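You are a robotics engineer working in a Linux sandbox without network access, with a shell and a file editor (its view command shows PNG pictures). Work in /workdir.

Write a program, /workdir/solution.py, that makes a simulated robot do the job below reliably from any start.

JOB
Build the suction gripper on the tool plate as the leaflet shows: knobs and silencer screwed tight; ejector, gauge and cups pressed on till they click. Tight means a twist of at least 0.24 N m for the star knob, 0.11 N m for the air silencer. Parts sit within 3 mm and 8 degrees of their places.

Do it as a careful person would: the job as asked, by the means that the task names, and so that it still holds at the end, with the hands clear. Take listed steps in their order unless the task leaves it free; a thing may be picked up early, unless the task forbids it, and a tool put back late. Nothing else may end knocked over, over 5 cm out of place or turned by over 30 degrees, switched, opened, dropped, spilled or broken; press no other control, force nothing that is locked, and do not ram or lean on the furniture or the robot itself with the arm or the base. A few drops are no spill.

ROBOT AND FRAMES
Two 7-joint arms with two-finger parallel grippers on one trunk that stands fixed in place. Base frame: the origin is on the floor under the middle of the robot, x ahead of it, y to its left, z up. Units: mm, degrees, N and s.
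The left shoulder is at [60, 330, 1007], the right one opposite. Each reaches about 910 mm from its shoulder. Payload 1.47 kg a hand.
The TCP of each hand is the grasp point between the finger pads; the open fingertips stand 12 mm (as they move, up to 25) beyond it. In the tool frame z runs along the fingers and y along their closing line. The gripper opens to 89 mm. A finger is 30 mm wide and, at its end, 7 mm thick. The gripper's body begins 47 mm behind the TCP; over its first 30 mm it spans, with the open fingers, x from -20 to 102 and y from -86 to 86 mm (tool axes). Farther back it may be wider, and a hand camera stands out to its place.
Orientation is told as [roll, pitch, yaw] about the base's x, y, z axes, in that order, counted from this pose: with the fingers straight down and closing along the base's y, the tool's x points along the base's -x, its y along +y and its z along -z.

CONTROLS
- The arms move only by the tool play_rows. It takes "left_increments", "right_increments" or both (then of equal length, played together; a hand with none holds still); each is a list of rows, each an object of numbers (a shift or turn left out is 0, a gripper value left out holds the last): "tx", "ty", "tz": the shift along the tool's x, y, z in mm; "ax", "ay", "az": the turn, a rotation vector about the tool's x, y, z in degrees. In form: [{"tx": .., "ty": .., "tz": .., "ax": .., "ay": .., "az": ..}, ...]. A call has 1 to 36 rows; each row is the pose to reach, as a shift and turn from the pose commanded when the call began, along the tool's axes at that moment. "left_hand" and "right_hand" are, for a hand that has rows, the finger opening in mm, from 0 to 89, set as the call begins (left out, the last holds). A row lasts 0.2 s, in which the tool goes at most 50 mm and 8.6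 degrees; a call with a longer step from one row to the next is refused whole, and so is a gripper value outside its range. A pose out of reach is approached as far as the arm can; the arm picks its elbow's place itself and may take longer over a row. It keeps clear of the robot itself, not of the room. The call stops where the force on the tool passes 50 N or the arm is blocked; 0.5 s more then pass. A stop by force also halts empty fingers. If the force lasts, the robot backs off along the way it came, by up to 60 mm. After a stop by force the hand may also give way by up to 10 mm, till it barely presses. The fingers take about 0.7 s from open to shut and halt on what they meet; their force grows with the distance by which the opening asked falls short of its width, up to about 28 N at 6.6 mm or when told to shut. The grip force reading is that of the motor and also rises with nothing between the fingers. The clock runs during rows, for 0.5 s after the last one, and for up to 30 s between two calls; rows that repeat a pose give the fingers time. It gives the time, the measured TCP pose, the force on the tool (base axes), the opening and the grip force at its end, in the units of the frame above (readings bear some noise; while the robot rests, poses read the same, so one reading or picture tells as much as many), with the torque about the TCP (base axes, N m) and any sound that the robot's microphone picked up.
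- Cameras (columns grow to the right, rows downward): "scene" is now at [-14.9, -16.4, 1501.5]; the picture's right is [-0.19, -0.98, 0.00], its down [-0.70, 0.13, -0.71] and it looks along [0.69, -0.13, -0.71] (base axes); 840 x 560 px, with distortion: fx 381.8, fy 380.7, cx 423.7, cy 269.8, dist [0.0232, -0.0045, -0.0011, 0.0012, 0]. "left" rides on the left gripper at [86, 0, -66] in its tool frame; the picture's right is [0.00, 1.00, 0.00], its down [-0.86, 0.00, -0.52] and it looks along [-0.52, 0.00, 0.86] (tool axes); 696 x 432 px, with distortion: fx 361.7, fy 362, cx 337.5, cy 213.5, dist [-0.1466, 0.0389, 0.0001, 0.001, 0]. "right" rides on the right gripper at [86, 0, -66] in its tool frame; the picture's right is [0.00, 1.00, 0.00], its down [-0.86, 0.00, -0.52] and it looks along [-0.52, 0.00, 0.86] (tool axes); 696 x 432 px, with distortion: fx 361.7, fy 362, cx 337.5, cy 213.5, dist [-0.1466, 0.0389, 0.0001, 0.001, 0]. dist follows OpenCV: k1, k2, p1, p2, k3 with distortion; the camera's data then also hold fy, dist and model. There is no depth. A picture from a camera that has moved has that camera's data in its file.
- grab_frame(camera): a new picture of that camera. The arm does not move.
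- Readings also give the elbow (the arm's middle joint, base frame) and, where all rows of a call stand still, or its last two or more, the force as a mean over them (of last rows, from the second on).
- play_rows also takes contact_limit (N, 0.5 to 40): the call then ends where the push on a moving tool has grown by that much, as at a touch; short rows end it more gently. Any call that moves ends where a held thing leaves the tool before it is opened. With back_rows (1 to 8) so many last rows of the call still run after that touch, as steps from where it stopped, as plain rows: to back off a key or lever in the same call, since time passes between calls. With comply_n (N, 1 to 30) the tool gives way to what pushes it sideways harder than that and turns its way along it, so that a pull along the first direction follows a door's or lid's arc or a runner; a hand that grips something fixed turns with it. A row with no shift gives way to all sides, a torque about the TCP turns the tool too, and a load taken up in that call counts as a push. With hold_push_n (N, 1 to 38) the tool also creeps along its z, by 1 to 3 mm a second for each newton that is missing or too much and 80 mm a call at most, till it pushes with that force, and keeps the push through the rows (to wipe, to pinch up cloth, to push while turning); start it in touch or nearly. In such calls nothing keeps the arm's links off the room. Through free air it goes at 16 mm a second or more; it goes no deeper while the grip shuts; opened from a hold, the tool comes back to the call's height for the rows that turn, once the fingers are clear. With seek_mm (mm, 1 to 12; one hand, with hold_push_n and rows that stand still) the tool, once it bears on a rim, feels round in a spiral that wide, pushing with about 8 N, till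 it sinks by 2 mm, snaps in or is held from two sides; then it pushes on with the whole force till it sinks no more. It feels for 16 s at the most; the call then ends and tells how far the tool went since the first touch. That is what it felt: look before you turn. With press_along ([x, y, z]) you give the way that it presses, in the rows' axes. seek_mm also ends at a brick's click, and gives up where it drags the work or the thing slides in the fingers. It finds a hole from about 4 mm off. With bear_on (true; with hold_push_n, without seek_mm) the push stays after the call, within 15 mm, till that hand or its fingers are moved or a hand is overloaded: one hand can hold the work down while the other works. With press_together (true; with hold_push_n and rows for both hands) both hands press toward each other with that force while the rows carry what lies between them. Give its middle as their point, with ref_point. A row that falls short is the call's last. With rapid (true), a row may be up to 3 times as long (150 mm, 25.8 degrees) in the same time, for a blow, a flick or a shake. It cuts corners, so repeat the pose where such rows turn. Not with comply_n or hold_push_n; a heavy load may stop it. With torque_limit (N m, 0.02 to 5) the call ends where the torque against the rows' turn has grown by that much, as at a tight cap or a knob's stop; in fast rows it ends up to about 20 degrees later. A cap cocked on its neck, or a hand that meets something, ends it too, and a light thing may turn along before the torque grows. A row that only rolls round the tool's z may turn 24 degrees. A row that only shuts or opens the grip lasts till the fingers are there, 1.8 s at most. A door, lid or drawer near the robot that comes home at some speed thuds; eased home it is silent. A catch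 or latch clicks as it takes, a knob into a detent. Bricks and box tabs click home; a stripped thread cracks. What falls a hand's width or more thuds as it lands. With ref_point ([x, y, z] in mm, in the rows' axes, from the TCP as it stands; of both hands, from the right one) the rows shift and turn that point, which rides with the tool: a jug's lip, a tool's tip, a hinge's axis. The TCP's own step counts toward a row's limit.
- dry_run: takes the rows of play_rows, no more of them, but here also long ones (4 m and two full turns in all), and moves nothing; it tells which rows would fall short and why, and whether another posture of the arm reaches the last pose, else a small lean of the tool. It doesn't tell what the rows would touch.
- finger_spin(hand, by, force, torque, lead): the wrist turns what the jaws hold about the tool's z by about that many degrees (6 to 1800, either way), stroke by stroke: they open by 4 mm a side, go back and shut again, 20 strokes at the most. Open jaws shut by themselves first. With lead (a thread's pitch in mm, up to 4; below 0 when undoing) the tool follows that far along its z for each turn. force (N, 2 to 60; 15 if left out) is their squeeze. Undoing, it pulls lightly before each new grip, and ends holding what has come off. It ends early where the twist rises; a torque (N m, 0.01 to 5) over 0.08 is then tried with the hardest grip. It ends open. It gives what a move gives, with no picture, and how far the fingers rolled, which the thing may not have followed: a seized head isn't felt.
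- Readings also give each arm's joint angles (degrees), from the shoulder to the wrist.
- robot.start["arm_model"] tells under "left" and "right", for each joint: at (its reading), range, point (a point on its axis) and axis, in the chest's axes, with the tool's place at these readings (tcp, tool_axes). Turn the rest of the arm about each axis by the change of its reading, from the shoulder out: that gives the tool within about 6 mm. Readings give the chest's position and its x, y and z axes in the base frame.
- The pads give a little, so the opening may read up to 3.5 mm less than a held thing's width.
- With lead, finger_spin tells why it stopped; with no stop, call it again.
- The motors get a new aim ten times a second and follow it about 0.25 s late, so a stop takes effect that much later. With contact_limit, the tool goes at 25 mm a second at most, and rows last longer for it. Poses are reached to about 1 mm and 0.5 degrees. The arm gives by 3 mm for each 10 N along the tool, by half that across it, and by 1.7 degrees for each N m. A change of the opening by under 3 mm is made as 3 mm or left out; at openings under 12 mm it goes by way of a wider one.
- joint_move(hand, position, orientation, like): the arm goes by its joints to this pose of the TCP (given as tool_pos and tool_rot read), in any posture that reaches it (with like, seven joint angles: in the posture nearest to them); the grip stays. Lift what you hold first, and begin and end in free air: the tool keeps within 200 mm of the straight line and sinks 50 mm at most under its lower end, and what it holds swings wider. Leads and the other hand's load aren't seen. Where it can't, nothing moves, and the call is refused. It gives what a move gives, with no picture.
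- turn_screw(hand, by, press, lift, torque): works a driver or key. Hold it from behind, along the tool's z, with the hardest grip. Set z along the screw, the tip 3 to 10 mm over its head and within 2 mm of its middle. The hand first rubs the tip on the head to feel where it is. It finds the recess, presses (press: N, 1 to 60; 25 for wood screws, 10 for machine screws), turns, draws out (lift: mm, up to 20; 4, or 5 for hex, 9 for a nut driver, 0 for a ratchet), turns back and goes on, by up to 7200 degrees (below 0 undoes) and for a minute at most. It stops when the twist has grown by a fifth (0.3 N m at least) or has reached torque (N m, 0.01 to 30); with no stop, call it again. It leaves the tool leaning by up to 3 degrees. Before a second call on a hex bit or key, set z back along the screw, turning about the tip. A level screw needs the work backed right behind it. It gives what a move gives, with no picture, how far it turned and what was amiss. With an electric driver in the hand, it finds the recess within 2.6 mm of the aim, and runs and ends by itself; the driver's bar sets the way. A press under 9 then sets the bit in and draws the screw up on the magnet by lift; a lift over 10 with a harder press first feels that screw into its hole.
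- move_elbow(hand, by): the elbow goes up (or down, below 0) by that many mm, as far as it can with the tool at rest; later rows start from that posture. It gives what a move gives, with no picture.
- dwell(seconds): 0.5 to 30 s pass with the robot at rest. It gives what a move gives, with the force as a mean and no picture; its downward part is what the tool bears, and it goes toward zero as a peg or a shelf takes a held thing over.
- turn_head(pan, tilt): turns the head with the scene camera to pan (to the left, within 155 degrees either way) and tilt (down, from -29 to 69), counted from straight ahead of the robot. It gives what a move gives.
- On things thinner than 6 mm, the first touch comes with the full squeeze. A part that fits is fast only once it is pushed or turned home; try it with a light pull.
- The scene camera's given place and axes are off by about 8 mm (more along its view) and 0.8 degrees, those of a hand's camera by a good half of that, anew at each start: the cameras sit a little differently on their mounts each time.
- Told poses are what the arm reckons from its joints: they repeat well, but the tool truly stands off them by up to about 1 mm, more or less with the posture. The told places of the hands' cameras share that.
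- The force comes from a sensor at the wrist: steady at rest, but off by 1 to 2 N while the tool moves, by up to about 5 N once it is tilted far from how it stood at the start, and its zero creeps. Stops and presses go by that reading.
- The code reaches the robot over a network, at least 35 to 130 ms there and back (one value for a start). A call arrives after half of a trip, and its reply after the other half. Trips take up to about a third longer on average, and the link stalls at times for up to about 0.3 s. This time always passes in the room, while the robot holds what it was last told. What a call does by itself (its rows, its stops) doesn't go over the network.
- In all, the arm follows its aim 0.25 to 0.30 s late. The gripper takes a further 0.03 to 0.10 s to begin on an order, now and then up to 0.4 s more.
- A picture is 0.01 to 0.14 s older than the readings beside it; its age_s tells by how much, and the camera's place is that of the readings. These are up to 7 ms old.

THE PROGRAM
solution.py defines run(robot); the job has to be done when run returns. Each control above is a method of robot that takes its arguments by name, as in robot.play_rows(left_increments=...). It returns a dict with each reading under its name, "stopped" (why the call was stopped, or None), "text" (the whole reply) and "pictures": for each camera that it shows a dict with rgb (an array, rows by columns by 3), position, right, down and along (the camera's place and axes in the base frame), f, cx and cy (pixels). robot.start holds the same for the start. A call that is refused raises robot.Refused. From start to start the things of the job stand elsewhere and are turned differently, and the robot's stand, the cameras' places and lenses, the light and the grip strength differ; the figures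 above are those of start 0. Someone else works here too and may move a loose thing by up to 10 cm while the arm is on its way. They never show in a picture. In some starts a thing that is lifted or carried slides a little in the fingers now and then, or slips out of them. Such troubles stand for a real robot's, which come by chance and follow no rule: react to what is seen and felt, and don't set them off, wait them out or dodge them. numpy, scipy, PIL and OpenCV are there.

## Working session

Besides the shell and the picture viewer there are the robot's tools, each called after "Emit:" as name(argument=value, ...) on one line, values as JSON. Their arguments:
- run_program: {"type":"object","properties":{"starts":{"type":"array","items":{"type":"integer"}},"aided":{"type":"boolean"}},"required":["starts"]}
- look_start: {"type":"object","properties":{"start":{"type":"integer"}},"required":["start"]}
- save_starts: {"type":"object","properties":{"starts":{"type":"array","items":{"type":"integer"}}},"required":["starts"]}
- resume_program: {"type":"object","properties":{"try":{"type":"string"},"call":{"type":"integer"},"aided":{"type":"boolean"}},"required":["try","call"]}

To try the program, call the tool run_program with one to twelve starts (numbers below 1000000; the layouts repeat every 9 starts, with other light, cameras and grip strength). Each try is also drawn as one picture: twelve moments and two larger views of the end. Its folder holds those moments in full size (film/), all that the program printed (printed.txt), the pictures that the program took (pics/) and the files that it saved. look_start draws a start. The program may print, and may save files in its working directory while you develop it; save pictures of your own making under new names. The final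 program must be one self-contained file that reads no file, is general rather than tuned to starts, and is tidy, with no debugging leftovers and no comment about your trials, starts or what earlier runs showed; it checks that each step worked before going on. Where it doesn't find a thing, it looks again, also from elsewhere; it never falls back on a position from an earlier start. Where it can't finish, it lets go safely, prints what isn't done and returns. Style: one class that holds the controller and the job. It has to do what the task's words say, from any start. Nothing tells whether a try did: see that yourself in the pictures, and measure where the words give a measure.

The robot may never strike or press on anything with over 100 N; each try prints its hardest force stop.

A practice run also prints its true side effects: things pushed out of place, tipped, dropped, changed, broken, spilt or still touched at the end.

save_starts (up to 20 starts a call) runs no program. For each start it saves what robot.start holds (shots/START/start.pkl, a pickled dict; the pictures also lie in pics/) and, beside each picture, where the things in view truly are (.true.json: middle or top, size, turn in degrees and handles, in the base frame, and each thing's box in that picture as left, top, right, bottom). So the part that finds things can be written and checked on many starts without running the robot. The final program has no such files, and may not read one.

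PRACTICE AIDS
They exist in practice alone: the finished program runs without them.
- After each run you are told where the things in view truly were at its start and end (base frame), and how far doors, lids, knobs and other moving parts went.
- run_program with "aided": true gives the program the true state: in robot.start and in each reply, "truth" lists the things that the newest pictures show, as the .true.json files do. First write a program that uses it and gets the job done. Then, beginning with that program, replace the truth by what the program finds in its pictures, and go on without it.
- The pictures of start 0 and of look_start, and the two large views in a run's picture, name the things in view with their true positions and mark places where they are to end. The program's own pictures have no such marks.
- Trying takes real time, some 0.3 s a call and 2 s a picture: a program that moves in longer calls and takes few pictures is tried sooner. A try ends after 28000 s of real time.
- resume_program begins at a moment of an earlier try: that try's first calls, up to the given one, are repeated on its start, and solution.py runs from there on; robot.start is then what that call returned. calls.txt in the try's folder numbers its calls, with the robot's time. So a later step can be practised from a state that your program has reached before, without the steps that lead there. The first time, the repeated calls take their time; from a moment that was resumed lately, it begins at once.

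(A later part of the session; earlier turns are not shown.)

```bash
cd /workdir; ls; wc -l src/*; ls dev; cat src/a_head.py src/b_motion.py
```

```text
dev
pics
runs
shots
solution.py
src
src_v0
src_v1
start0
  300 src/a_head.py
  233 src/b_motion.py
  351 src/c_vision.py
  258 src/d_plan.py
  120 src/e_find.py
  150 src/f_carry.py
  233 src/g_join.py
    4 src/z_run.py
 1649 total
ba.py
ba1.py
ba2.py
base.py
cal.pkl
col.py
e1.py
e2.py
e3.py
e4.py
full.py
geo.py
kin.py
lint.py
m2.py
mk.sh
mont.py
odd.sh
off.py
res.sh
resume.py
sub.py
t1.py
t10.py
t11.py
t12.py
t13.py
t14.py
t15.py
t16.py
t17.py
t18.py
t19.py
t2.py
t20.py
t21.py
t22.py
t23.py
t24.py
t3.py
t4.py
t5.py
t6.py
t7.py
t8.py
t9.py
v.py
x1.py
x2.py
x3.py
x4.py
x5.py
x6.py
x7.py
x8.py
x9.py
x_common.py
x_log.py
"""Builds the suction gripper on the tool plate, step by step as its leaflet shows.

Both hands work leaning outward with their cameras on top: that gives the reach for the far
side of the plate, and the cameras then look almost straight down.  Things are found by colour
and measured by fitting the edges of a small solid model to the picture.
Units are mm, degrees, N and N m.  A pose is a pair (position, rotation matrix).
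"""
import re
from collections import Counter
from contextlib import suppress
from itertools import product
from types import SimpleNamespace

import cv2
import numpy as np
from scipy.ndimage import gaussian_filter, gaussian_filter1d, map_coordinates
from scipy.spatial import ConvexHull
from scipy.spatial.transform import Rotation

UP = np.array([0.0, 0.0, 1.0])


def turn(vector):
    return Rotation.from_rotvec(vector, degrees=True).as_matrix()


def turn_between(first, second):
    """Rotation vector that takes one orientation to another, in base axes."""
    return Rotation.from_matrix(second @ first.T).as_rotvec(degrees=True)


def lean(heading, tilt):
    """Tool orientation with the fingers tilted from straight down toward a heading."""
    return turn(heading * UP) @ turn([0, -tilt, 0]) @ np.diag([1.0, -1.0, -1.0])


def upright(position, yaw=0.0):
    return np.array(position, float), turn(yaw * UP)


def chain(first, second):
    return first[0] + first[1] @ second[0], first[1] @ second[1]


def inverse(pose):
    return -pose[1].T @ pose[0], pose[1].T


def shifted(pose, shift):
    return pose[0] + shift, pose[1]


def placed(pose, points):
    return np.asarray(points, float) @ pose[1].T + pose[0]


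def about(pose, point, angle):
    """A pose turned about the vertical through a point."""
    rotation = turn(angle * UP)
    return point + rotation @ (pose[0] - point), rotation @ pose[1]


def at_height(pose, height):
    return np.r_[pose[0][:2], height], pose[1]


def apart(first, second):
    """The level distance between two poses."""
    return float(np.linalg.norm(first[0][:2] - second[0][:2]))


def bearing(vector):
    return float(np.degrees(np.arctan2(vector[1], vector[0])))


def yaw_of(pose):
    return bearing(pose[1][:, 0])


def heading_of(tool):
    return bearing(tool[1][:, 1]) + 90


def tilt_of(pose):
    return float(np.degrees(np.arccos(np.clip(pose[1][2, 2], -1, 1))))


def standing(pose):
    return tilt_of(pose) < 15


def plumb(pose):
    return abs(pose[1][2, 2]) > 0.95


def wrap(angle, period=360.0):
    return (angle + period / 2) % period - period / 2


def box(xs, ys, zs):
    return np.array([(x, y, z) for x in xs for y in ys for z in zs], float)


def rings(*profile, x=0.0, y=0.0):
    """Points on level circles, each given as (radius, height)."""
    angle = np.radians(np.arange(0, 360, 7.5))
    return np.vstack([np.c_[x + r * np.cos(angle), y + r * np.sin(angle), np.full(48, float(z))]
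                      for r, z in profile])


def lobe(index):
    """One of the seven lobes of the star knob."""
    angle = np.linspace(-1, 1, 9) * np.pi / 7
    radius = 17 + 1.85 * np.cos(7 * angle) + 0.15 * np.cos(14 * angle)
    angle = angle + index * 2 * np.pi / 7
    rim = np.vstack([np.c_[radius * np.cos(angle), radius * np.sin(angle)], [[0, 0]]])
    return np.vstack([np.c_[rim, np.full(10, z)] for z in (10, 19.5)])


def skeleton(pieces):
    """Points about 3 mm apart along all edges of some convex pieces."""
    points = []
    for piece in pieces:
        corners = piece[ConvexHull(piece, qhull_options="QJ").simplices]
        for first, second in zip(corners.reshape(-1, 3), np.roll(corners, 1, axis=1).reshape(-1, 3)):
            points.append(np.linspace(first, second, 2 + int(np.linalg.norm(second - first) / 3)))
    points = np.vstack(points)
    return points[np.unique(np.floor(points / 4), axis=0, return_index=True)[1]]


def fingertip(gap):
    """How far the fingertips stand beyond the TCP; they swing on 55 mm links."""
    return 24.3 - 55 + np.sqrt(55 ** 2 - (gap / 2 - 9) ** 2)


# The parts' dimensions, from the middle of their undersides.
PLATE_HEIGHT, FRAME_HEIGHT = 45.0, 7.0
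STUD_X, STUD_TOP, PIN_Y, PIN_TOP = 70.0, 26.0, 45.0, 12.0
ARM_TOP, ROD_X, NUT_TOP, ROD_TOP = 16.0, 97.0, 21.0, 75.0
EJECTOR_TOP, GAUGE_X, SILENCER_X = 26.0, -29.0, 25.0

# A model lists convex pieces: (points, paint, role).  The outline of a "body" or a "floor" shows
# where no other body covers it, a "mark" is a patch on a top face and a "sole" one on an underside,
# and a "screen" hides them all.
MODELS = {
    "plate": [(box((-86.8, 86.8), (-65, 65), (0,)), "light", "floor"),
              (box((-17.4, 17.4), (-48.3, 48.3), (0, FRAME_HEIGHT)), "dark", "body"),
              (box((-14, 14), (-63.1, -51), (0,)), "red", "floor")]
    + [(rings((4, 0), (4, top), x=x, y=y), None, "screen") for x in (-STUD_X, STUD_X)
       for y, top in ((-PIN_Y, PIN_TOP), (0, STUD_TOP), (PIN_Y, PIN_TOP))],
    "ejector": [(box((-44, 44), (-13.5, 13.5), (0.5, EJECTOR_TOP - 0.3)), "vivid", "body"),
                (box((37, 45), (-14, 14), (8, EJECTOR_TOP)), "red", "body"),
                (box((37, 45), (-14, 14), (EJECTOR_TOP,)), "red", "mark")]
    + [piece for x, r, top in ((GAUGE_X, 3.4, 38), (SILENCER_X, 4.5, 34))
       for piece in ((rings((r, EJECTOR_TOP), (r, top), x=x), "yellow", "body"), (rings((r, top), x=x), "yellow", "mark"))],
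    "arm": [(box((-115, 115), (-15, 15), (0, ARM_TOP)), "yellow", "body")]
    + [(rings((r, ARM_TOP), x=x), "dark", "mark") for x, r in ((-PIN_Y, 4.2), (0, 4.5), (PIN_Y, 4.2))]
    + [(rings(*profile, x=x), None, "screen") for x in (-ROD_X, ROD_X)
       for profile in (((9, ARM_TOP), (9, NUT_TOP)), ((4, NUT_TOP), (4, ROD_TOP)))],
    "knob": [(lobe(index), "black", "body") for index in range(7)]
    + [(rings((8.7, 0), (8.7, 8)), "black", "body"), (rings((13, 19.5), (13, 22)), None, "body"),
       (rings((4.2, 22)), "pit", "mark")],
    "silencer": [(rings((11.8, 39)), "light", "mark"), (rings((12.3, 0), (12.3, 38.5)), None, "body")],
    "gauge": [(rings((16.8, 26)), "light", "mark"), (rings((17.7, 10), (17.7, 25.5)), None, "body"),
              (rings((9.5, 0), (9.5, 10)), None, "body")],
    "bush": [(rings((9.5, 0), (9.5, 16)), "yellow", "body"), (rings((5.1, 16)), "pit", "mark")],
    "spring": [(rings((8, 1.5), (8, 24.5)), "green", "body")],
    "cup": [(rings((23.85, 39.5), (22, 29), (21, 20)), "black", "body"),
            (rings((11, 0), (11, 15)), None, "body")],
}

# How the parts look when they have fallen over.
FALLEN_MODELS = {
    "ejector": MODELS["ejector"],
    "arm": MODELS["arm"][:1] + [(points, "odd", "body") for points, _, _ in MODELS["arm"][4:]],
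    "knob": MODELS["knob"] + [(rings((4.6, 0)), "pit", "sole")],
    "silencer": [(rings((12.4, 0), (12.4, 10)), "yellow", "body"), (rings((12, 10), (12, 39)), "odd", "body"),
                 (rings((12.4, 0)), "yellow", "sole"), (rings((6, 0)), "pit", "sole")],
    "gauge": [(rings((9.9, 0), (9.9, 12)), "yellow", "body"), (rings((17.9, 12), (17.9, 25)), "odd", "body"),
              (rings((9.9, 0)), "yellow", "sole"), (rings((4.6, 0)), "pit", "sole"), (rings((16.8, 26)), "light", "mark")],
    "bush": MODELS["bush"] + [(rings((5.1, 0)), "pit", "sole")],
    "spring": [(rings((7.3, 0.5), (7.3, 25.5)), "green", "body")],
    "cup": [(rings(*profile), "black", "body") for profile in (
        ((24, 39.5), (16, 33)), ((16, 33), (22, 28), (16, 23)), ((16, 23), (21, 19), (15, 14.5)))]
    + [(rings((11, 0), (11, 14.5)), None, "body"), (rings((11, 0)), "bright", "sole")],
}

SOLIDS = {name: [points for points, _, role in model if role in ("body", "screen")] for name, model in MODELS.items()}
SOLIDS["plate"] += [box((-87, 87), (-65, 65), (-12, 0)), rings((62, -PLATE_HEIGHT), (62, -12))]
SKELETONS = {name: skeleton(pieces) for name, pieces in SOLIDS.items()}

# For each kind of part: its colour seen from above; its width between
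# the pads, its height, the height of the fingers' lowest corner on it and the hand's tilts to choose
# from; and the height of its underside over the plate where it lands on a rim,
# where it first stops when it has found its way, and where it is home.
PARTS = {row[0]: SimpleNamespace(**dict(zip(
    ("name", "paint", "width", "height", "low", "tilts", "rim", "entry", "seat"), row)),
    round=row[0] not in ("ejector", "arm")) for row in (
    ("ejector", "blue", 28, 26, 9.5, (40,), FRAME_HEIGHT, 2.0, 0.0),
    ("arm", "yellow", 30, 16, 2.5, (25,), STUD_TOP, 0.0, 0.0),
    ("knob", "black", 35, 22, 4.0, (35, 40), STUD_TOP, 23.7, ARM_TOP),
    ("silencer", "light", 24.5, 40, 12.0, (35, 45, 55), 34.0, 31.0, EJECTOR_TOP),
    ("gauge", "light", 35, 26, 6.0, (35, 45, 55), 38.0, 35.4, EJECTOR_TOP),
    ("bush", "yellow", 19, 16, 2.0, (40, 35, 45, 25), ROD_TOP, NUT_TOP, NUT_TOP),
    ("spring", "green", 17, 26, 4.0, (40, 35, 45, 25), ROD_TOP, 37.0, 37.0),
    ("cup", "black", 45, 40, 14.0, (40, 35, 45, 25), ROD_TOP, 73.3, 63.0))}

# For each kind of part when it has fallen: the colour to look for, the rolls about its x at which
# it comes to rest, and the stems by which it is turned upright (their x, span in z and thickness).
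FALLS = {row[0]: SimpleNamespace(**dict(zip(("paint", "rolls", "stems", "span", "width"), row[1:]))) for row in (
    ("ejector", "blue", (90, -90), (GAUGE_X,), (27, 38), 8),
    ("arm", "yellow", (90, -90), (-ROD_X, ROD_X), (28, 58), 8),
    ("knob", "black", (46, 90, 180), (0,), (9, 21), 35),
    ("silencer", "yellow", (90, 180), (0,), (5, 35), 24.5),
    ("gauge", "yellow", (50, 90, 180), (0,), (11, 25), 35),
    ("bush", "yellow", (90,), (0,), (1, 15), 19),
    ("spring", "green", (90,), (0,), (2, 24), 17),
    ("cup", "black", (62, 87, 180), (0,), (18, 40), 45))}

# For each thread: the strokes that it takes, the twist that ends a quick stroke, and the step
# and the twist with which it is then made tight.
THREADS = {"knob": SimpleNamespace(strokes=28, snug=0.2, step=6.0, firm=0.34),
           "silencer": SimpleNamespace(strokes=13, snug=0.15, step=3.0, firm=0.2)}
STROKE = 3 * 180 / 7    # leaves the star knob's lobes square to the fingers for the next stroke

# The leaflet's steps: each part with its pose on the plate.
STEPS = [(name, upright([x, y, PARTS[name].seat], yaw)) for name, x, y, yaw in (
    [("ejector", 0, 0, -90)]
    + [(name, x, 0, -90) for name in ("arm", "knob") for x in (STUD_X, -STUD_X)]
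    + [("silencer", 0, -SILENCER_X, 0), ("gauge", 0, -GAUGE_X, -135)]
    + [(name, x, y, 0) for name in ("bush", "spring", "cup") for x in (STUD_X, -STUD_X) for y in (ROD_X, -ROD_X)])]

# Offsets at which a part is tried when it lands on a rim.
SEARCH = [np.zeros(3)] + [turn(360 * k / count * UP) @ [radius, 0, 0]
                          for radius, count in ((1.6, 5), (3.0, 9)) for k in range(count)]

# Where the bench is looked over from: ahead, outward and up from the plate, inward heading and tilt.
NEAR_LOOKOUTS = [(ahead, 280, 200, 0, 33) for ahead in (50, -60, -170)]
FAR_LOOKOUTS = ([(ahead, outward, 200, 0, 33) for ahead, outward in ((-40, 60), (80, 180), (-170, 90), (-170, 450),
                                                                     (20, 450))]
                + [(-20, 200, 90, 70, 55), (-200, 40, 90, 0, 55), (60, 190, 110, 45, 55)])

# The spots on the bench, in the plate's frame, to which a part may be moved to make room round it.
SPOTS = box(range(-170, 31, 20), np.r_[-470:-129:20, 130:471:20], (-PLATE_HEIGHT,))
LEAFLET_AHEAD = 125.0     # nothing is carried past the plate farther ahead than this, where the leaflet stands
SQUASH = {"cup": 10.0}    # how far a soft part gives in the grip

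# How well a pixel matches a paint, from a picture in which the bench is (1, 1, 1),
# and the score above which it belongs to a patch of that paint.
PAINTS = {
    "light": (lambda r, g, b, grey: grey - 1 + (r + b) / 2 - g, 0.16),
    "dark": (lambda r, g, b, grey: 1 - grey, 0.42),
    "black": (lambda r, g, b, grey: 1 - grey - 3 * np.maximum(np.maximum(g, b) - r - 0.06, 0), 0.42),
    "pit": (lambda r, g, b, grey: -0.6 * np.log(grey + 0.05), None),
    "bright": (lambda r, g, b, grey: grey, None),
    "odd": (lambda r, g, b, grey: np.abs(grey - 1) + np.abs(r - g) + np.abs(b - g), None),
    "yellow": (lambda r, g, b, grey: (np.minimum(r, 1.25 * g) - b) / (grey + 0.3), 0.22),
    "green": (lambda r, g, b, grey: np.minimum(g - r, 2 * (g - b)) / (grey + 0.3), 0.17),
    "blue": (lambda r, g, b, grey: (b - r) / (grey + 0.3), 0.3),
    "red": (lambda r, g, b, grey: (r - g) / (grey + 0.3), 0.3),
    "vivid": (lambda r, g, b, grey: np.abs(b - r) / (grey + 0.3), None),
}

HIDDEN = 0.45    # what a pixel that can't be seen counts for in a mask of one paint

SHOULDER = {"left": np.array([60.0, 330.0, 1007.0]), "right": np.array([60.0, -330.0, 1007.0])}
WRIST_BACK, WRIST_OFFSET, WRIST_REACH = 247.0, 76.0, 620.0
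PLAY, ROOM = 9.0, 10.0    # the fingers' extra opening round a part; the clearance worth having
MARGIN = 12.0             # how far the hand and its load keep from things on their way
SIDE = {"left": 1, "right": -1}
NOMINAL_MOUNT = (np.array([86.0, 0.0, -66.0]), turn(90 * UP) @ turn([-31.12, 0, 0]))
ROW_KEYS = ("tx", "ty", "tz", "ax", "ay", "az")


def middle_of(name, pose):
    return placed(pose, [0, 0, PARTS[name].height / 2])


def bottom_of(name, pose):
    """The height of a part's lowest point."""
    return pose[0][2] if standing(pose) else min(placed(pose, points)[:, 2].min() for points in SOLIDS[name])


def resting(name, rotation, anchor, point, level):
    """The pose of a part that rests on a level with its own point anchor over a point."""
    pose = np.r_[point[:2] - (rotation @ anchor)[:2], 0], rotation
    return shifted(pose, (level - bottom_of(name, pose)) * UP)


def cloud(things):
    """Points on some things, given as (name, pose)."""
    return np.vstack([placed(pose, SKELETONS[name]) for name, pose in things])


def hand_boxes(gap):
    """One finger and the hand's body, as boxes (lowest corner, highest corner) in the tool frame."""
    tip = fingertip(gap)
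    return np.array([((-wide, gap / 2, tip - back), (wide, gap / 2 + thick, tip - front))
                     for wide, thick, front, back in ((15, 7, 0, 18), (15, 12, 18, 38), (17, 22, 38, 48), (18, 34, 48, 72))]
                    + [((-20, -gap / 2 - 42, -77), (102, gap / 2 + 42, -47)), ((-45, -60, -260), (105, 60, -77))])


class Thing:
    """A part that lies about."""

    def __init__(self, name, pose):
        self.name, self.pose = name, pose


class Trouble(Exception):
    """A step did not work out."""


class OutOfReach(Trouble):
    """The arm fell short of a pose."""


class Impasse(Exception):
    """The job can't go on."""


class GripperBuilder:
    """Controls both arms and does the job."""

    def __init__(self, robot):
        self.robot = robot
        self.state = robot.start
        self.aim = {hand: self.tool(hand) for hand in SIDE}
        self.mount = {hand: NOMINAL_MOUNT for hand in SIDE}
        self.plates = {}                # the plate's pose as each hand's camera measures it
        self.hand = "right"             # the hand at work
        self.load = None                # the part that it holds
        self.loose = []                 # the parts seen lying about
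        self.fitted = []                # (name, pose on the plate) of the parts put on
        self.done = 0                   # the number of steps finished
        self.clue = None                # where a part was last let go of, lost or missed
        self.tumbled = set()            # the kinds of part of which one may have fallen over
        self.written_off = Counter()    # the parts that a full search has not found
        self.balked = []                # the tool poses at which taking a part has failed
        self.bare = np.zeros(len(SPOTS), bool)    # the spots where bare bench has been seen
        self.clicked, self.strokes = False, 0

    @property
    def plate(self):
        return self.plates[self.hand]

    @property
    def bench(self):
        return self.plate[0][2] - PLATE_HEIGHT

    def assembly(self, steps=None):
        """The plate and the parts put on so far, or in some steps, as (name, pose in the base frame)."""
        return [("plate", self.plate)] + [(name, chain(self.plate, pose)) for name, pose in steps or self.fitted]

    def stock(self, but=None):
        """The loose parts, save one, as (name, pose)."""
        return [(thing.name, thing.pose) for thing in self.loose if thing is not but]

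    # ---------------------------------------------------------------- moving

    def tool(self, hand=None):
        hand = hand or self.hand
        angles = Rotation.from_euler("xyz", self.state[hand + "_tool_rot"], degrees=True)
        return np.array(self.state[hand + "_tool_pos"], float), angles.as_matrix() @ np.diag([-1.0, 1.0, -1.0])

    def gap(self, hand=None):
        return float(self.state[(hand or self.hand) + "_finger_gap"])

    def force(self):
        return np.array(self.state[self.hand + "_ft_force"], float)

    def twist(self, point):
        """The torque on the tool about the vertical through a point."""
        return self.state[self.hand + "_wrist_torque"][2] + np.cross(self.tool()[0] - point, self.force())[2] / 1000

    @property
    def here(self):
        return self.aim[self.hand]

    @staticmethod
    def line(start, end, step=35.0, swing=7.0):
        """Poses from start to end, no more than step mm and swing degrees apart."""
        shift, rotation = end[0] - start[0], turn_between(start[1], end[1])
        count = int(np.ceil(max(np.linalg.norm(shift) / step, np.linalg.norm(rotation) / swing, 1)))
        return [(start[0] + shift * k / count, turn(rotation * k / count) @ start[1]) for k in range(1, count + 1)]

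    def rows(self, hand, path):
        steps = [chain(inverse(self.aim[hand]), pose) for pose in path]
        return [dict(zip(ROW_KEYS, np.r_[shift, turn_between(np.eye(3), rotation)].tolist()))
                for shift, rotation in steps]

    def call(self, control, **order):
        try:
            return getattr(self.robot, control)(**order)
        except self.robot.Refused as refusal:
            raise Trouble(f"a move was refused ({refusal})") from refusal

    def play(self, paths, gap=None, **options):
        """Plays a list of tool poses for each hand in paths; returns why it stopped, or None."""
        count = max(len(path) for path in paths.values())
        paths = {hand: path + path[-1:] * (count - len(path)) for hand, path in paths.items()}
        if gap is not None:
            options.update({hand + "_hand": float(gap) for hand in paths})
        for first in range(0, count, 36):
            rows = {hand + "_increments": self.rows(hand, path[first:first + 36]) for hand, path in paths.items()}
            self.state = self.call("play_rows", **rows, **options)
            self.clicked = self.clicked or bool(re.search("heard:.*(snap|click)", self.state["text"]))
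            stopped, short = self.state["stopped"], "hand out of reach" in self.state["text"]
            for hand, path in paths.items():
                start, end, tool = self.aim[hand], path[first:first + 36][-1], self.tool(hand)
                way = end[0] - start[0]
                if stopped and "row's line" in stopped and np.allclose(start[1], end[1], atol=1e-3):
                    self.aim[hand] = shifted(start, way * (way @ (tool[0] - start[0])) / max(way @ way, 1e-9))
                else:
                    self.aim[hand] = tool if stopped or short else end
            if stopped and "left the tool" in stopped:
                raise self.slipped()
            if short:
                raise OutOfReach("a pose is out of reach")
            if stopped:
                return stopped
        return None

    def slipped(self):
        """Takes note that the load has been lost; returns the trouble to raise."""
        self.tumbled |= {self.load.name} if self.load else set()
        self.load, self.clue = None, self.tool()[0]
        return Trouble("a part slipped out of the fingers")

    def go(self, *poses, gap=None, step=35.0, rest=1):
        """Goes through poses in straight lines, staying rest rows at each; nothing should stop it."""
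        path = [self.here]
        for pose in poses:
            path += self.line(path[-1], pose, step) + [pose] * rest
        stopped = self.play({self.hand: path[1:]}, gap)
        if stopped:
            raise Trouble("a move was " + stopped.split(";")[0])

    def feel(self, shift, limit=4.0, step=3.0):
        """Moves straight by a shift, or until it touches something; tells whether it did."""
        return bool(self.play({self.hand: self.line(self.here, shifted(self.here, shift), step)},
                              contact_limit=limit))

    def set_gap(self, gap):
        self.play({self.hand: [self.here] * 2}, gap)

    def settle(self, pose):
        """Goes to a pose in free air and works off what error is left."""
        self.go(pose, step=15)
        if np.linalg.norm(self.tool()[0] - pose[0]) > 2.5:
            self.aim[self.hand] = self.tool()
            self.go(pose)
        for _ in range(3):
            error, twist = pose[0] - self.tool()[0], turn_between(self.tool()[1], pose[1])
            if np.linalg.norm(error) < 0.35 and np.linalg.norm(twist) < 0.35:
                break
            if np.linalg.norm(error) > 4:
                raise Trouble("the hand is held off its pose")
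            self.go((self.here[0] + 0.8 * error, turn(0.8 * twist) @ self.here[1]))

    def route(self, poses, gap, land):
        """Steps by way of some poses to the last one, or over it, as high as the things on the way ask for."""
        step = 20.0 if self.load else 35.0
        stops = [at_height(self.here, 0)]
        for pose in poses:
            stops += self.line(stops[-1], at_height(pose, 0), step)
        points = cloud(self.assembly() + self.stock())
        heights = np.array([self.headroom(stop, max(self.gap(), gap or 0), points) for stop in stops])
        heights[0], heights[-1] = max(heights[0], self.here[0][2]), max(heights[-1], poses[-1][0][2])
        rows = np.arange(len(stops))
        heights = (heights - step * np.abs(rows - rows[:, None])).max(axis=1)
        heights = np.minimum(np.maximum.accumulate(heights), np.maximum.accumulate(heights[::-1])[::-1])
        stops = [at_height(stop, height) for stop, height in zip(stops, heights)]
        return stops + [stops[-1], poses[-1] if land else stops[-1]]

    def feasible(self, path):
        """Whether the arm can follow some poses from its present posture."""
        rows = self.rows(self.hand, path[::-1][::1 + len(path) // 37][::-1])
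        return "fall short" not in self.call("dry_run", **{self.hand + "_increments": rows})["text"]

    def wrung(self):
        """Whether the wrist has wound itself into a posture in which little is within reach."""
        roll, bend = self.state[self.hand + "_joint angles"][4:6]
        return abs(roll) > 85 or bend < -45

    def travel(self, *poses, gap=None, land=True):
        """Follows a route, and sets the arm's posture anew where it stands in the way of that."""
        for last_try in (False, True):
            route = self.route(poses, gap, land)
            if last_try or self.feasible(route):
                if (gap or 0) > self.gap() + 3 and route[0][0][2] > self.here[0][2] + 5:
                    self.go(route[0])
                self.go(route[0], *route, route[-1], gap=gap, step=30 if self.load else 50, rest=0)
                if last_try or not self.wrung():
                    return
            self.unwind(poses[-1])
            poses = poses[-1:]

    def unwind(self, goal):
        """Draws up and back into free air, and swings from there to a point high up before a goal."""
        position, high = self.here[0], self.bench + 260
        square = about(self.here, position, bearing(position - SHOULDER[self.hand]) - heading_of(self.here))
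        for pose in (shifted(self.here, 50 * UP), at_height(square, max(position[2] + 50, high - 80)),
                     (np.r_[min(position[0], 600), position[1], high], square[1])):
            with suppress(OutOfReach):
                self.go(pose, step=25)
        if self.here[0][2] < high - 80:
            raise OutOfReach("the arm can't get clear")
        self.swing((np.r_[min(goal[0][0], 620), goal[0][1], high], goal[1]))

    def swing(self, pose):
        """Goes to a pose in free air by the arm's joints, which end near the middles of their ranges."""
        angles = Rotation.from_matrix(pose[1] @ np.diag([-1.0, 1.0, -1.0])).as_euler("xyz", degrees=True)
        like = [-SIDE[self.hand] * bearing(pose[0] - SHOULDER[self.hand]), 0, 0, 125, 0, 25, 0]
        self.state = self.call("joint_move", hand=self.hand, position=pose[0].tolist(), orientation=angles.tolist(),
                               like=like)
        self.aim[self.hand] = self.tool() if self.state["stopped"] else pose
        if self.load and self.gap() < self.load.gap - 4:
            raise self.slipped()

    @staticmethod
    def rest_pose(hand):
        return np.array([560.0, 350.0 * SIDE[hand], 1010.0]), lean(0, 31)

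    def park(self):
        if self.hand in self.plates and np.linalg.norm(self.here[0] - self.rest_pose(self.hand)[0]) > 5:
            self.travel(self.rest_pose(self.hand))

    def use(self, hand):
        """Puts a hand to work, with the other one out of its way."""
        if hand != self.hand:
            self.park()
            self.hand = hand
```

```bash
cd /workdir; cat src/c_vision.py
```

```text
    # ---------------------------------------------------------------- seeing

    def look(self):
        """Takes a picture with the working hand's camera."""
        shot = self.robot.grab_frame(camera=self.hand)["pictures"][self.hand]
        return self.make_view(self.hand, shot, self.tool(), self.gap())

    @staticmethod
    def make_view(hand, shot, tool, gap):
        image = shot["rgb"].astype(np.float32)
        pixels = image[::4, ::4].reshape(-1, 3)
        grey = pixels.mean(axis=1)
        plain = (grey > 0.6 * np.percentile(grey, 70)) & (np.ptp(pixels, axis=1) < 0.35 * grey)
        image /= np.median(pixels[plain] if plain.sum() > 100 else pixels, axis=0) + 1e-3
        small = cv2.resize(image, None, fx=0.125, fy=0.125, interpolation=cv2.INTER_AREA)
        grey, level = small.mean(axis=2), 1.0
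        for low, high in ((0.6, 1.35), (0.75, 1.12)):
            plain = ((np.ptp(small, axis=2) < 0.08 * grey) & (grey > low * level) & (grey < high * level)) * 1.0
            level = (gaussian_filter(grey * plain, 6) + 0.01) / (gaussian_filter(plain, 6) + 0.01)
        image /= cv2.resize(level, image.shape[1::-1])[..., None]
        matrix = np.array([[shot["f"], 0, shot["cx"]], [0, shot.get("fy", shot["f"]), shot["cy"]], [0, 0, 1.0]])
        return SimpleNamespace(hand=hand, image=image, matrix=matrix, tool=tool, gap=gap, scores={},
                               lens=np.array(shot.get("dist", [0] * 5), float))

    @staticmethod
    def score(view, paint):
        if paint not in view.scores:
            view.scores[paint] = PAINTS[paint][0](*np.moveaxis(view.image, 2, 0), view.image.mean(axis=2))
        return view.scores[paint]

    def camera(self, view):
        return chain(view.tool, self.mount[view.hand])

    @staticmethod
    def flatten(camera, points):
        """Where points appear to an ideal pinhole camera."""
        local = (points - camera[0]) @ camera[1]
        return local[:, :2] / np.maximum(local[:, 2:], 5.0)

    @staticmethod
    def pixels(view, flat):
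        k1, k2, p1, p2, k3 = view.lens
        x, y = flat.T
        r2 = x * x + y * y
        gain = 1 + np.minimum(r2, 2.5) * (k1 + np.minimum(r2, 2.5) * (k2 + r2 * k3))
        bent = np.c_[x * gain + 2 * p1 * x * y + p2 * (r2 + 2 * x * x),
                     y * gain + p1 * (r2 + 2 * y * y) + 2 * p2 * x * y]
        return bent * np.diag(view.matrix)[:2] + view.matrix[:2, 2]

    def in_frame(self, view, point):
        flat = self.flatten(self.camera(view), point[None])
        return np.linalg.norm(flat) < 1.3 and np.all(np.abs(self.pixels(view, flat) / view.image.shape[1::-1] - 0.5) < 0.47)

    def on_level(self, view, pixels, height):
        """Where the rays through some pixels meet a level plane."""
        flat = cv2.undistortPointsIter(np.array(pixels, float).reshape(-1, 1, 2), view.matrix, view.lens,
                                       None, None, (cv2.TERM_CRITERIA_COUNT, 20, 0)).reshape(-1, 2)
        origin, axes = self.camera(view)
        rays = np.c_[flat, np.ones(len(flat))] @ axes.T
        return origin + rays * ((height - origin[2]) / np.minimum(rays[:, 2], -0.05))[:, None]

    def cover(self, view, pieces, margin):
        """A mask of the pixels that convex pieces (in the base frame) cover."""
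        mask = np.zeros(view.image.shape[:2], np.uint8)
        for piece in pieces:
            hull = cv2.convexHull(self.flatten(self.camera(view), piece).astype(np.float32))[:, 0]
            steps = np.linspace(0, 1, 6, endpoint=False)[:, None]
            rim = (hull[:, None] + steps * (np.roll(hull, -1, axis=0) - hull)[:, None]).reshape(-1, 2)
            cv2.fillPoly(mask, [np.clip(self.pixels(view, rim), -5000, 5000).round().astype(np.int32)], 1)
        return cv2.dilate(mask, np.ones((2 * margin + 1,) * 2, np.uint8)) > 0

    def blind(self, view, others=(), level=0.0):
        """The pixels hidden by the fingers and by what stands over a level of other things, given as (name, pose)."""
        fingers = [placed(view.tool, box(*bounds.T) * (1, side, 1))
                   for bounds in hand_boxes(view.gap)[:4] for side in (1, -1)]
        pieces = [placed(pose, points) for name, pose in others for points in SOLIDS[name]]
        return self.cover(view, fingers + [piece for piece in pieces if piece[:, 2].max() > level + 3], 2)

    def outline(self, view, model, pose):
        """Samples on a model's edges: model points, their pixels, outward normals and paints."""
        camera = self.camera(view)
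        flats = [self.flatten(camera, placed(pose, points)) for points, _, _ in model]
        orders = [cv2.convexHull(flat.astype(np.float32), returnPoints=False)[:, 0] for flat in flats]
        hulls = [flat[order] for flat, order in zip(flats, orders)]
        sides = [np.roll(hull, -1, axis=0) - hull for hull in hulls]
        lengths = [np.linalg.norm(side, axis=1) + 1e-12 for side in sides]
        outward = [side[:, ::-1] * (1, -1) / length[:, None] for side, length in zip(sides, lengths)]
        focal = view.matrix[0, 0]
        samples = []
        for index, (points, paint, role) in enumerate(model):
            sight = camera[0] - placed(pose, points[0])
            facing = sight @ pose[1][:, 2] / np.linalg.norm(sight) * {"mark": 1, "sole": -1}.get(role, 0)
            if paint is None or role in ("mark", "sole") and facing < 0.3:
                continue
            ends = np.cumsum(lengths[index])
            count = int(np.clip(ends[-1] * focal / 3, 12, 240))
            along = (np.arange(count) + 0.5) / count * ends[-1]
            edge = np.searchsorted(ends, along)
            share = (1 - (ends[edge] - along) / lengths[index][edge])[:, None]
            first, second = points[orders[index]][edge], points[np.roll(orders[index], -1)][edge]
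            spots = first + share * (second - first)
            flat = self.flatten(camera, placed(pose, spots))
            shown = np.ones(count, bool)
            for other, (_, _, other_role) in enumerate(model):
                if other != index and (other_role == "screen" or other_role == "body" and not facing):
                    outside = ((flat[:, None] - hulls[other]) * outward[other]).sum(axis=2).max(axis=1)
                    shown &= outside * focal > (2.0 if other_role == "screen" else 0.3)
            at = self.pixels(view, flat)
            normal = outward[index][edge]
            tangent = self.pixels(view, flat + 1e-3 * normal[:, ::-1] * (-1, 1)) - at
            normal = tangent[:, ::-1] * (1, -1) / np.linalg.norm(tangent, axis=1)[:, None]
            samples.append((spots[shown], at[shown], normal[shown], paint))
        return samples

    def edges(self, view, model, pose, blind, reach):
        """Finds the picture's edge within reach pixels of each visible sample of a model."""
        height, width = blind.shape

        def visible(at):
            column, row = at.round().astype(int).T
            inside = (column > 3) & (column < width - 4) & (row > 3) & (row < height - 4)
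            return inside & ~blind[np.clip(row, 0, height - 1), np.clip(column, 0, width - 1)]

        steps = np.arange(-reach - 1, reach + 1.01, 0.5)
        found, total = [np.zeros((0, 7))], 0
        for spots, at, normal, paint in self.outline(view, model, pose):
            keep = visible(at) & (np.linalg.norm(spots[:, :2], axis=1) < 130)
            spots, at, normal = spots[keep], at[keep], normal[keep]
            total += len(at)
            if not len(at):
                continue
            line = at[:, None] + steps[:, None] * normal[:, None]
            across = (normal[:, ::-1] * (-1, 1))[:, None]
            profile = np.mean([map_coordinates(self.score(view, paint), np.moveaxis(line + k * across, 2, 0)[::-1],
                                               order=1, mode="nearest") for k in (-1, 0, 1)], axis=0)
            fall = gaussian_filter1d(profile[:, :-2] - profile[:, 2:], 1.0, axis=1)
            peak = 1 + np.argmax(fall[:, 1:-1] * (1 - 0.3 * (steps[2:-2] / reach) ** 2), axis=1)
            before, top, after = (fall[np.arange(len(at)), peak + k] for k in (-1, 0, 1))
            offset = steps[peak + 1] + np.clip(0.25 * (before - after) / np.minimum(before - 2 * top + after, -1e-9),
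                                               -0.5, 0.5)
            edge = at + offset[:, None] * normal
            good = (top > 0.03) & (np.abs(offset) < reach) & visible(edge)
            found.append(np.c_[spots, edge, normal][good])
        return np.vstack(found), total

    def misfit(self, view, camera, pose, found):
        at = self.pixels(view, self.flatten(camera, placed(pose, found[:, :3])))
        return ((at - found[:, 3:5]) * found[:, 5:]).sum(axis=1)

    @staticmethod
    def solve(residual, start, slack, scale):
        """Robust Gauss-Newton fit; slack holds the prior deviation of each unknown (0: fixed)."""
        free = np.flatnonzero(slack)
        values = np.array(start, float)
        for _ in range(4):
            errors = residual(values)
            slopes = np.array([(residual(values + 0.01 * np.eye(len(values))[k]) - errors) / 0.01 for k in free]).T
            weights = 1 / (1 + (errors / scale) ** 2) ** 2
            prior = np.asarray(slack, float)[free] ** -2
            normal = slopes.T @ (weights[:, None] * slopes) + np.diag(prior)
            values[free] -= np.linalg.solve(normal, slopes.T @ (weights * errors) + prior * values[free])
        return values

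    def fit(self, view, model, guess, slack, blind, reach=8):
        """Fits a model's pose to a picture; slack is (x, y, z, roll, pitch, yaw) in level axes along its x.

        The result holds the pose, the share of its visible outline that lies on an edge in the
        picture (support), a finer measure of the same (closeness) and the number of visible samples.
        """
        camera, axes = self.camera(view), turn(yaw_of(guess) * UP)

        def moved(values):
            return guess[0] + axes @ values[:3], turn(axes @ values[3:]) @ guess[1]

        values = np.zeros(6)
        for span in [span for span in (24, 16, 12, 8, 5, 3) if span <= reach] + [2.5]:
            found, total = self.edges(view, model, moved(values), blind, span)
            if len(found) < 8:
                return SimpleNamespace(pose=guess, support=0.0, seen=total, found=found, closeness=0.0)
            values = self.solve(lambda v: self.misfit(view, camera, moved(v), found), values, slack, span / 2)
        errors = np.abs(self.misfit(view, camera, moved(values), found))
        return SimpleNamespace(pose=moved(values), support=np.sum(errors < 1.2) / total, seen=total, found=found,
                               closeness=np.exp(-errors ** 2).sum() / total)

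    def painted(self, view, paint):
        return cv2.GaussianBlur(self.score(view, paint), (0, 0), 1.0) > PAINTS[paint][1]

    def patches(self, view, paint, blind):
        """Contours of the patches of one paint, each with a flag for being partly hidden."""
        blind = blind.copy()
        blind[:2], blind[-2:], blind[:, :2], blind[:, -2:] = True, True, True, True
        mask = (self.painted(view, paint) & ~blind).astype(np.uint8)
        near = cv2.dilate(blind.astype(np.uint8), np.ones((3, 3), np.uint8))
        contours = cv2.findContours(mask, cv2.RETR_LIST, cv2.CHAIN_APPROX_NONE)[0]
        return [(contour[:, 0], bool(near[contour[:, 0, 1], contour[:, 0, 0]].any()))
                for contour in contours if cv2.contourArea(contour, oriented=True) < -40]

    @staticmethod
    def rectangle(points):
        """Middle, length, width and bearing of the smallest rectangle round level points."""
        middle, (first, second), angle = cv2.minAreaRect(points[:, :2].astype(np.float32))
        return np.array(middle), max(first, second), min(first, second), angle + (90 if second > first else 0)

    def paint_at(self, view, paint, points):
        at = self.pixels(view, self.flatten(self.camera(view), np.atleast_2d(points)))
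        return map_coordinates(self.score(view, paint), at.T[::-1], order=1, mode="constant")

    def spot_plate(self, view):
        """The tool plate in a picture, by its black frame and red mark; None if it isn't there."""
        origin = self.camera(view)[0]
        blind, best = self.blind(view), None
        for contour, cut in self.patches(view, "dark", blind):
            middle, length, width, angle = self.rectangle(self.on_level(view, contour, origin[2] - 100))
            if cut or not 2.2 < length / max(width, 1e-3) < 3.2 or not 15 < length < 130:
                continue
            top = origin + (np.r_[middle, origin[2] - 100] - origin) * 97.5 / length
            for yaw in (angle - 90, angle + 90):
                guess = upright(top - UP * FRAME_HEIGHT / 2, yaw)
                if self.paint_at(view, "red", placed(guess, [0, -57, 0]))[0] > 0.2:
                    fit = self.fit(view, MODELS["plate"], guess, (10, 10, 10, 0.5, 0.5, 5), blind)
                    if fit.support > (best.support if best else 0.55):
                        best = fit
        return best

    def fit_loose(self, view, name, guess, blind):
        """Fits a part that rests somewhere."""
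        guesses = [guess]
        if name in self.tumbled and (180 in FALLS[name].rolls if plumb(guess) else round(tilt_of(guess)) == 90):
            guesses.append(chain(guess, (PARTS[name].height * UP, turn([180, 0, 0]))))
        if name == "knob" and plumb(guess):
            guesses = [chain(each, upright([0, 0, 0], yaw)) for each in guesses for yaw in (0, 13, 26, 39)]
        if name == "arm":
            guesses = [chain(guess, upright([along, 0, 0])) for along in (0, -4, 4, -8, 8, -13, 13)]
        slack = (8, 8, 0, 0, 0, 0 if plumb(guess) and PARTS[name].round and name != "knob" else 10)
        fits = [self.fit(view, (MODELS if standing(each) else FALLEN_MODELS)[name], each, slack, blind)
                for each in guesses]
        best = max(fits, key=self.evidence)
        if name == "gauge" and standing(best.pose):
            if self.paint_at(view, "yellow", placed(best.pose, rings((7.5, 26)))).mean() > 0.1:
                return fits[-1 if standing(guess) else 0]    # its brass stem points up
            best.pose = self.read_needle(view, best.pose)
        return best

    def match(self, view, model, paint, pose, mask, bounds):
        """Slides a model's silhouette over a box in a mask of its paint; returns the best score and pixel shift."""
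        camera = self.camera(view)
        pieces = sorted([(placed(pose, points), shade) for points, shade, _ in model],
                        key=lambda piece: -np.linalg.norm(piece[0].mean(axis=0) - camera[0]))
        shapes = [self.pixels(view, self.flatten(camera, points)).round().astype(np.int32) for points, _ in pieces]
        painted = np.vstack([shape for shape, (_, shade) in zip(shapes, pieces) if shade == paint])
        corner, size = painted.min(axis=0) - 4, np.ptp(painted, axis=0) + 9
        if size.max() > 900:
            return 0.0, np.zeros(2)
        labels = np.zeros(size[::-1], np.uint8)
        for shape, (_, shade) in zip(shapes, pieces):
            cv2.fillConvexPoly(labels, cv2.convexHull(shape - corner), {paint: 1, None: 2, "pit": 2}.get(shade, 0))
        inside = labels == 1
        ring = (cv2.dilate(inside.astype(np.uint8), np.ones((9, 9), np.uint8)) > 0) & (labels == 0)
        weights = inside / max(inside.sum(), 40) - 0.6 * ring / max(ring.sum(), 1)
        first, extent = np.array(bounds[:2]) - size // 2, np.array(bounds[2:]) + size
        window = cv2.warpAffine(mask, np.c_[np.eye(2), -first], extent.tolist(), borderValue=HIDDEN)
        _, score, _, best = cv2.minMaxLoc(cv2.matchTemplate(window, weights.astype(np.float32), cv2.TM_CCORR))
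        return score, first + best - corner

    def guesses(self, view, contour, mask, name, level, fallen):
        """The poses in which a standing, or a fallen, part might make some of a patch: (score, name, pose)."""
        part = PARTS[name]
        paint, model = (FALLS[name].paint, FALLEN_MODELS[name]) if fallen else (part.paint, MODELS[name])
        model = [(points, paint if shade == "vivid" else shade, role) for points, shade, role in model]
        painted = np.vstack([points for points, shade, _ in model if shade == paint])
        anchor = (painted.min(axis=0) + painted.max(axis=0)) / 2
        for roll in FALLS[name].rolls if fallen else (0,):
            lying = resting(name, turn([roll, 0, 0]), anchor, np.zeros(3), level)
            height = placed(lying, anchor)[2]
            middle, length, _, angle = self.rectangle(self.on_level(view, contour, height))
            if length < 0.3 * np.ptp(painted, axis=0).max() or not self.within_reach(np.r_[middle, level]):
                continue
            if level > self.bench and np.any(np.abs(placed(inverse(self.plate), np.r_[middle, 0])[:2]) > (100, 78)):
                continue
            at = self.pixels(view, self.flatten(self.camera(view), np.r_[middle, height][None]))
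            yaws = (angle, angle + 180) if not part.round else range(0, 360, 20) if roll % 180 else (0,)
            for yaw in yaws[:1] if name == "arm" else yaws:
                pose = chain(upright(np.r_[middle, 0], yaw), lying)
                score, shift = self.match(view, model, paint, pose, mask, cv2.boundingRect(contour))
                yield score, name, shifted(pose, self.on_level(view, at + shift, height)[0] - np.r_[middle, height])

    def identify(self, view, contour, paint, kinds, level, blind):
        """The part that best explains a patch of one paint, as (name, pose); None if none does."""
        mask = np.where(blind, HIDDEN, self.painted(view, paint)).astype(np.float32)
        guesses = sorted([guess for name, fallen in kinds
                          for guess in self.guesses(view, contour, mask, name, level, fallen)],
                         key=lambda guess: -guess[0])
        tried, fits = Counter(), []
        for score, name, guess in guesses:
            tried[name, round(tilt_of(guess))] += 1
            if score > max(0.5, guesses[0][0] - 0.25) and tried[name, round(tilt_of(guess))] <= 4:
                fits.append((name, self.fit_loose(view, name, guess, blind)))
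        fits = [(name, fit) for name, fit in fits if fit.seen >= 20 and self.convincing(name, fit)]
        name, fit = max(fits, key=lambda pair: self.evidence(pair[1]), default=(None, None))
        return fit and (name, fit.pose)

    def spot(self, view, names, level, known):
        """The parts of some kinds that rest on a level and aren't known yet, as (name, pose)."""
        found, blind = [], self.blind(view, known, level) if names else None
        for paint in PAINTS:
            kinds = [(name, False) for name in names if PARTS[name].paint == paint]
            kinds += [(name, True) for name in names if FALLS[name].paint == paint and name in self.tumbled]
            for contour, _ in self.patches(view, paint, blind) if kinds else ():
                for _ in range(3):
                    hit = self.identify(view, contour, paint, kinds, level, blind)
                    if hit:
                        found.append(hit)
                        blind = blind | self.blind(view, [hit], level)
                    if not hit or blind[contour[:, 1], contour[:, 0]].mean() > 0.75:
                        break
        return found

    @staticmethod
    def evidence(fit):
        return (fit.closeness - 0.4) * fit.seen

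    @staticmethod
    def convincing(name, fit):
        return fit.seen >= 15 and fit.support > (0.65 if standing(fit.pose) and name != "spring" else 0.55)

    def read_needle(self, view, pose):
        """The gauge's pose, turned so that its x runs along the red needle."""
        def redness(yaw):
            return self.paint_at(view, "red", placed(upright(pose[0], yaw), box(range(5, 14), (0,), (26,)))).sum()

        return upright(pose[0], max(range(-180, 180, 2), key=redness))

    def calibrate(self, sightings):
        """Finds the camera's true mount and the plate's pose from several views of the plate."""
        start = upright(np.mean([fit.pose[0] for _, fit in sightings], axis=0), yaw_of(sightings[0][1].pose))

        def unpack(values):
            return (chain(start, upright(values[:3], values[3])),
                    chain(NOMINAL_MOUNT, (values[4:7], turn(values[7:]))))

        def residual(values):
            plate, mount = unpack(values)
            return np.concatenate([self.misfit(view, chain(view.tool, mount), plate, fit.found)
                                   for view, fit in sightings])

        values = np.zeros(10)
        for scale in (30, 5, 1):
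            values = self.solve(residual, values, (30, 30, 30, 5, 3, 3, 4, 0.2, 0.2, 0.2), scale)
        self.plates[self.hand], self.mount[self.hand] = unpack(values)
        return float(np.median(np.abs(residual(values))))
```

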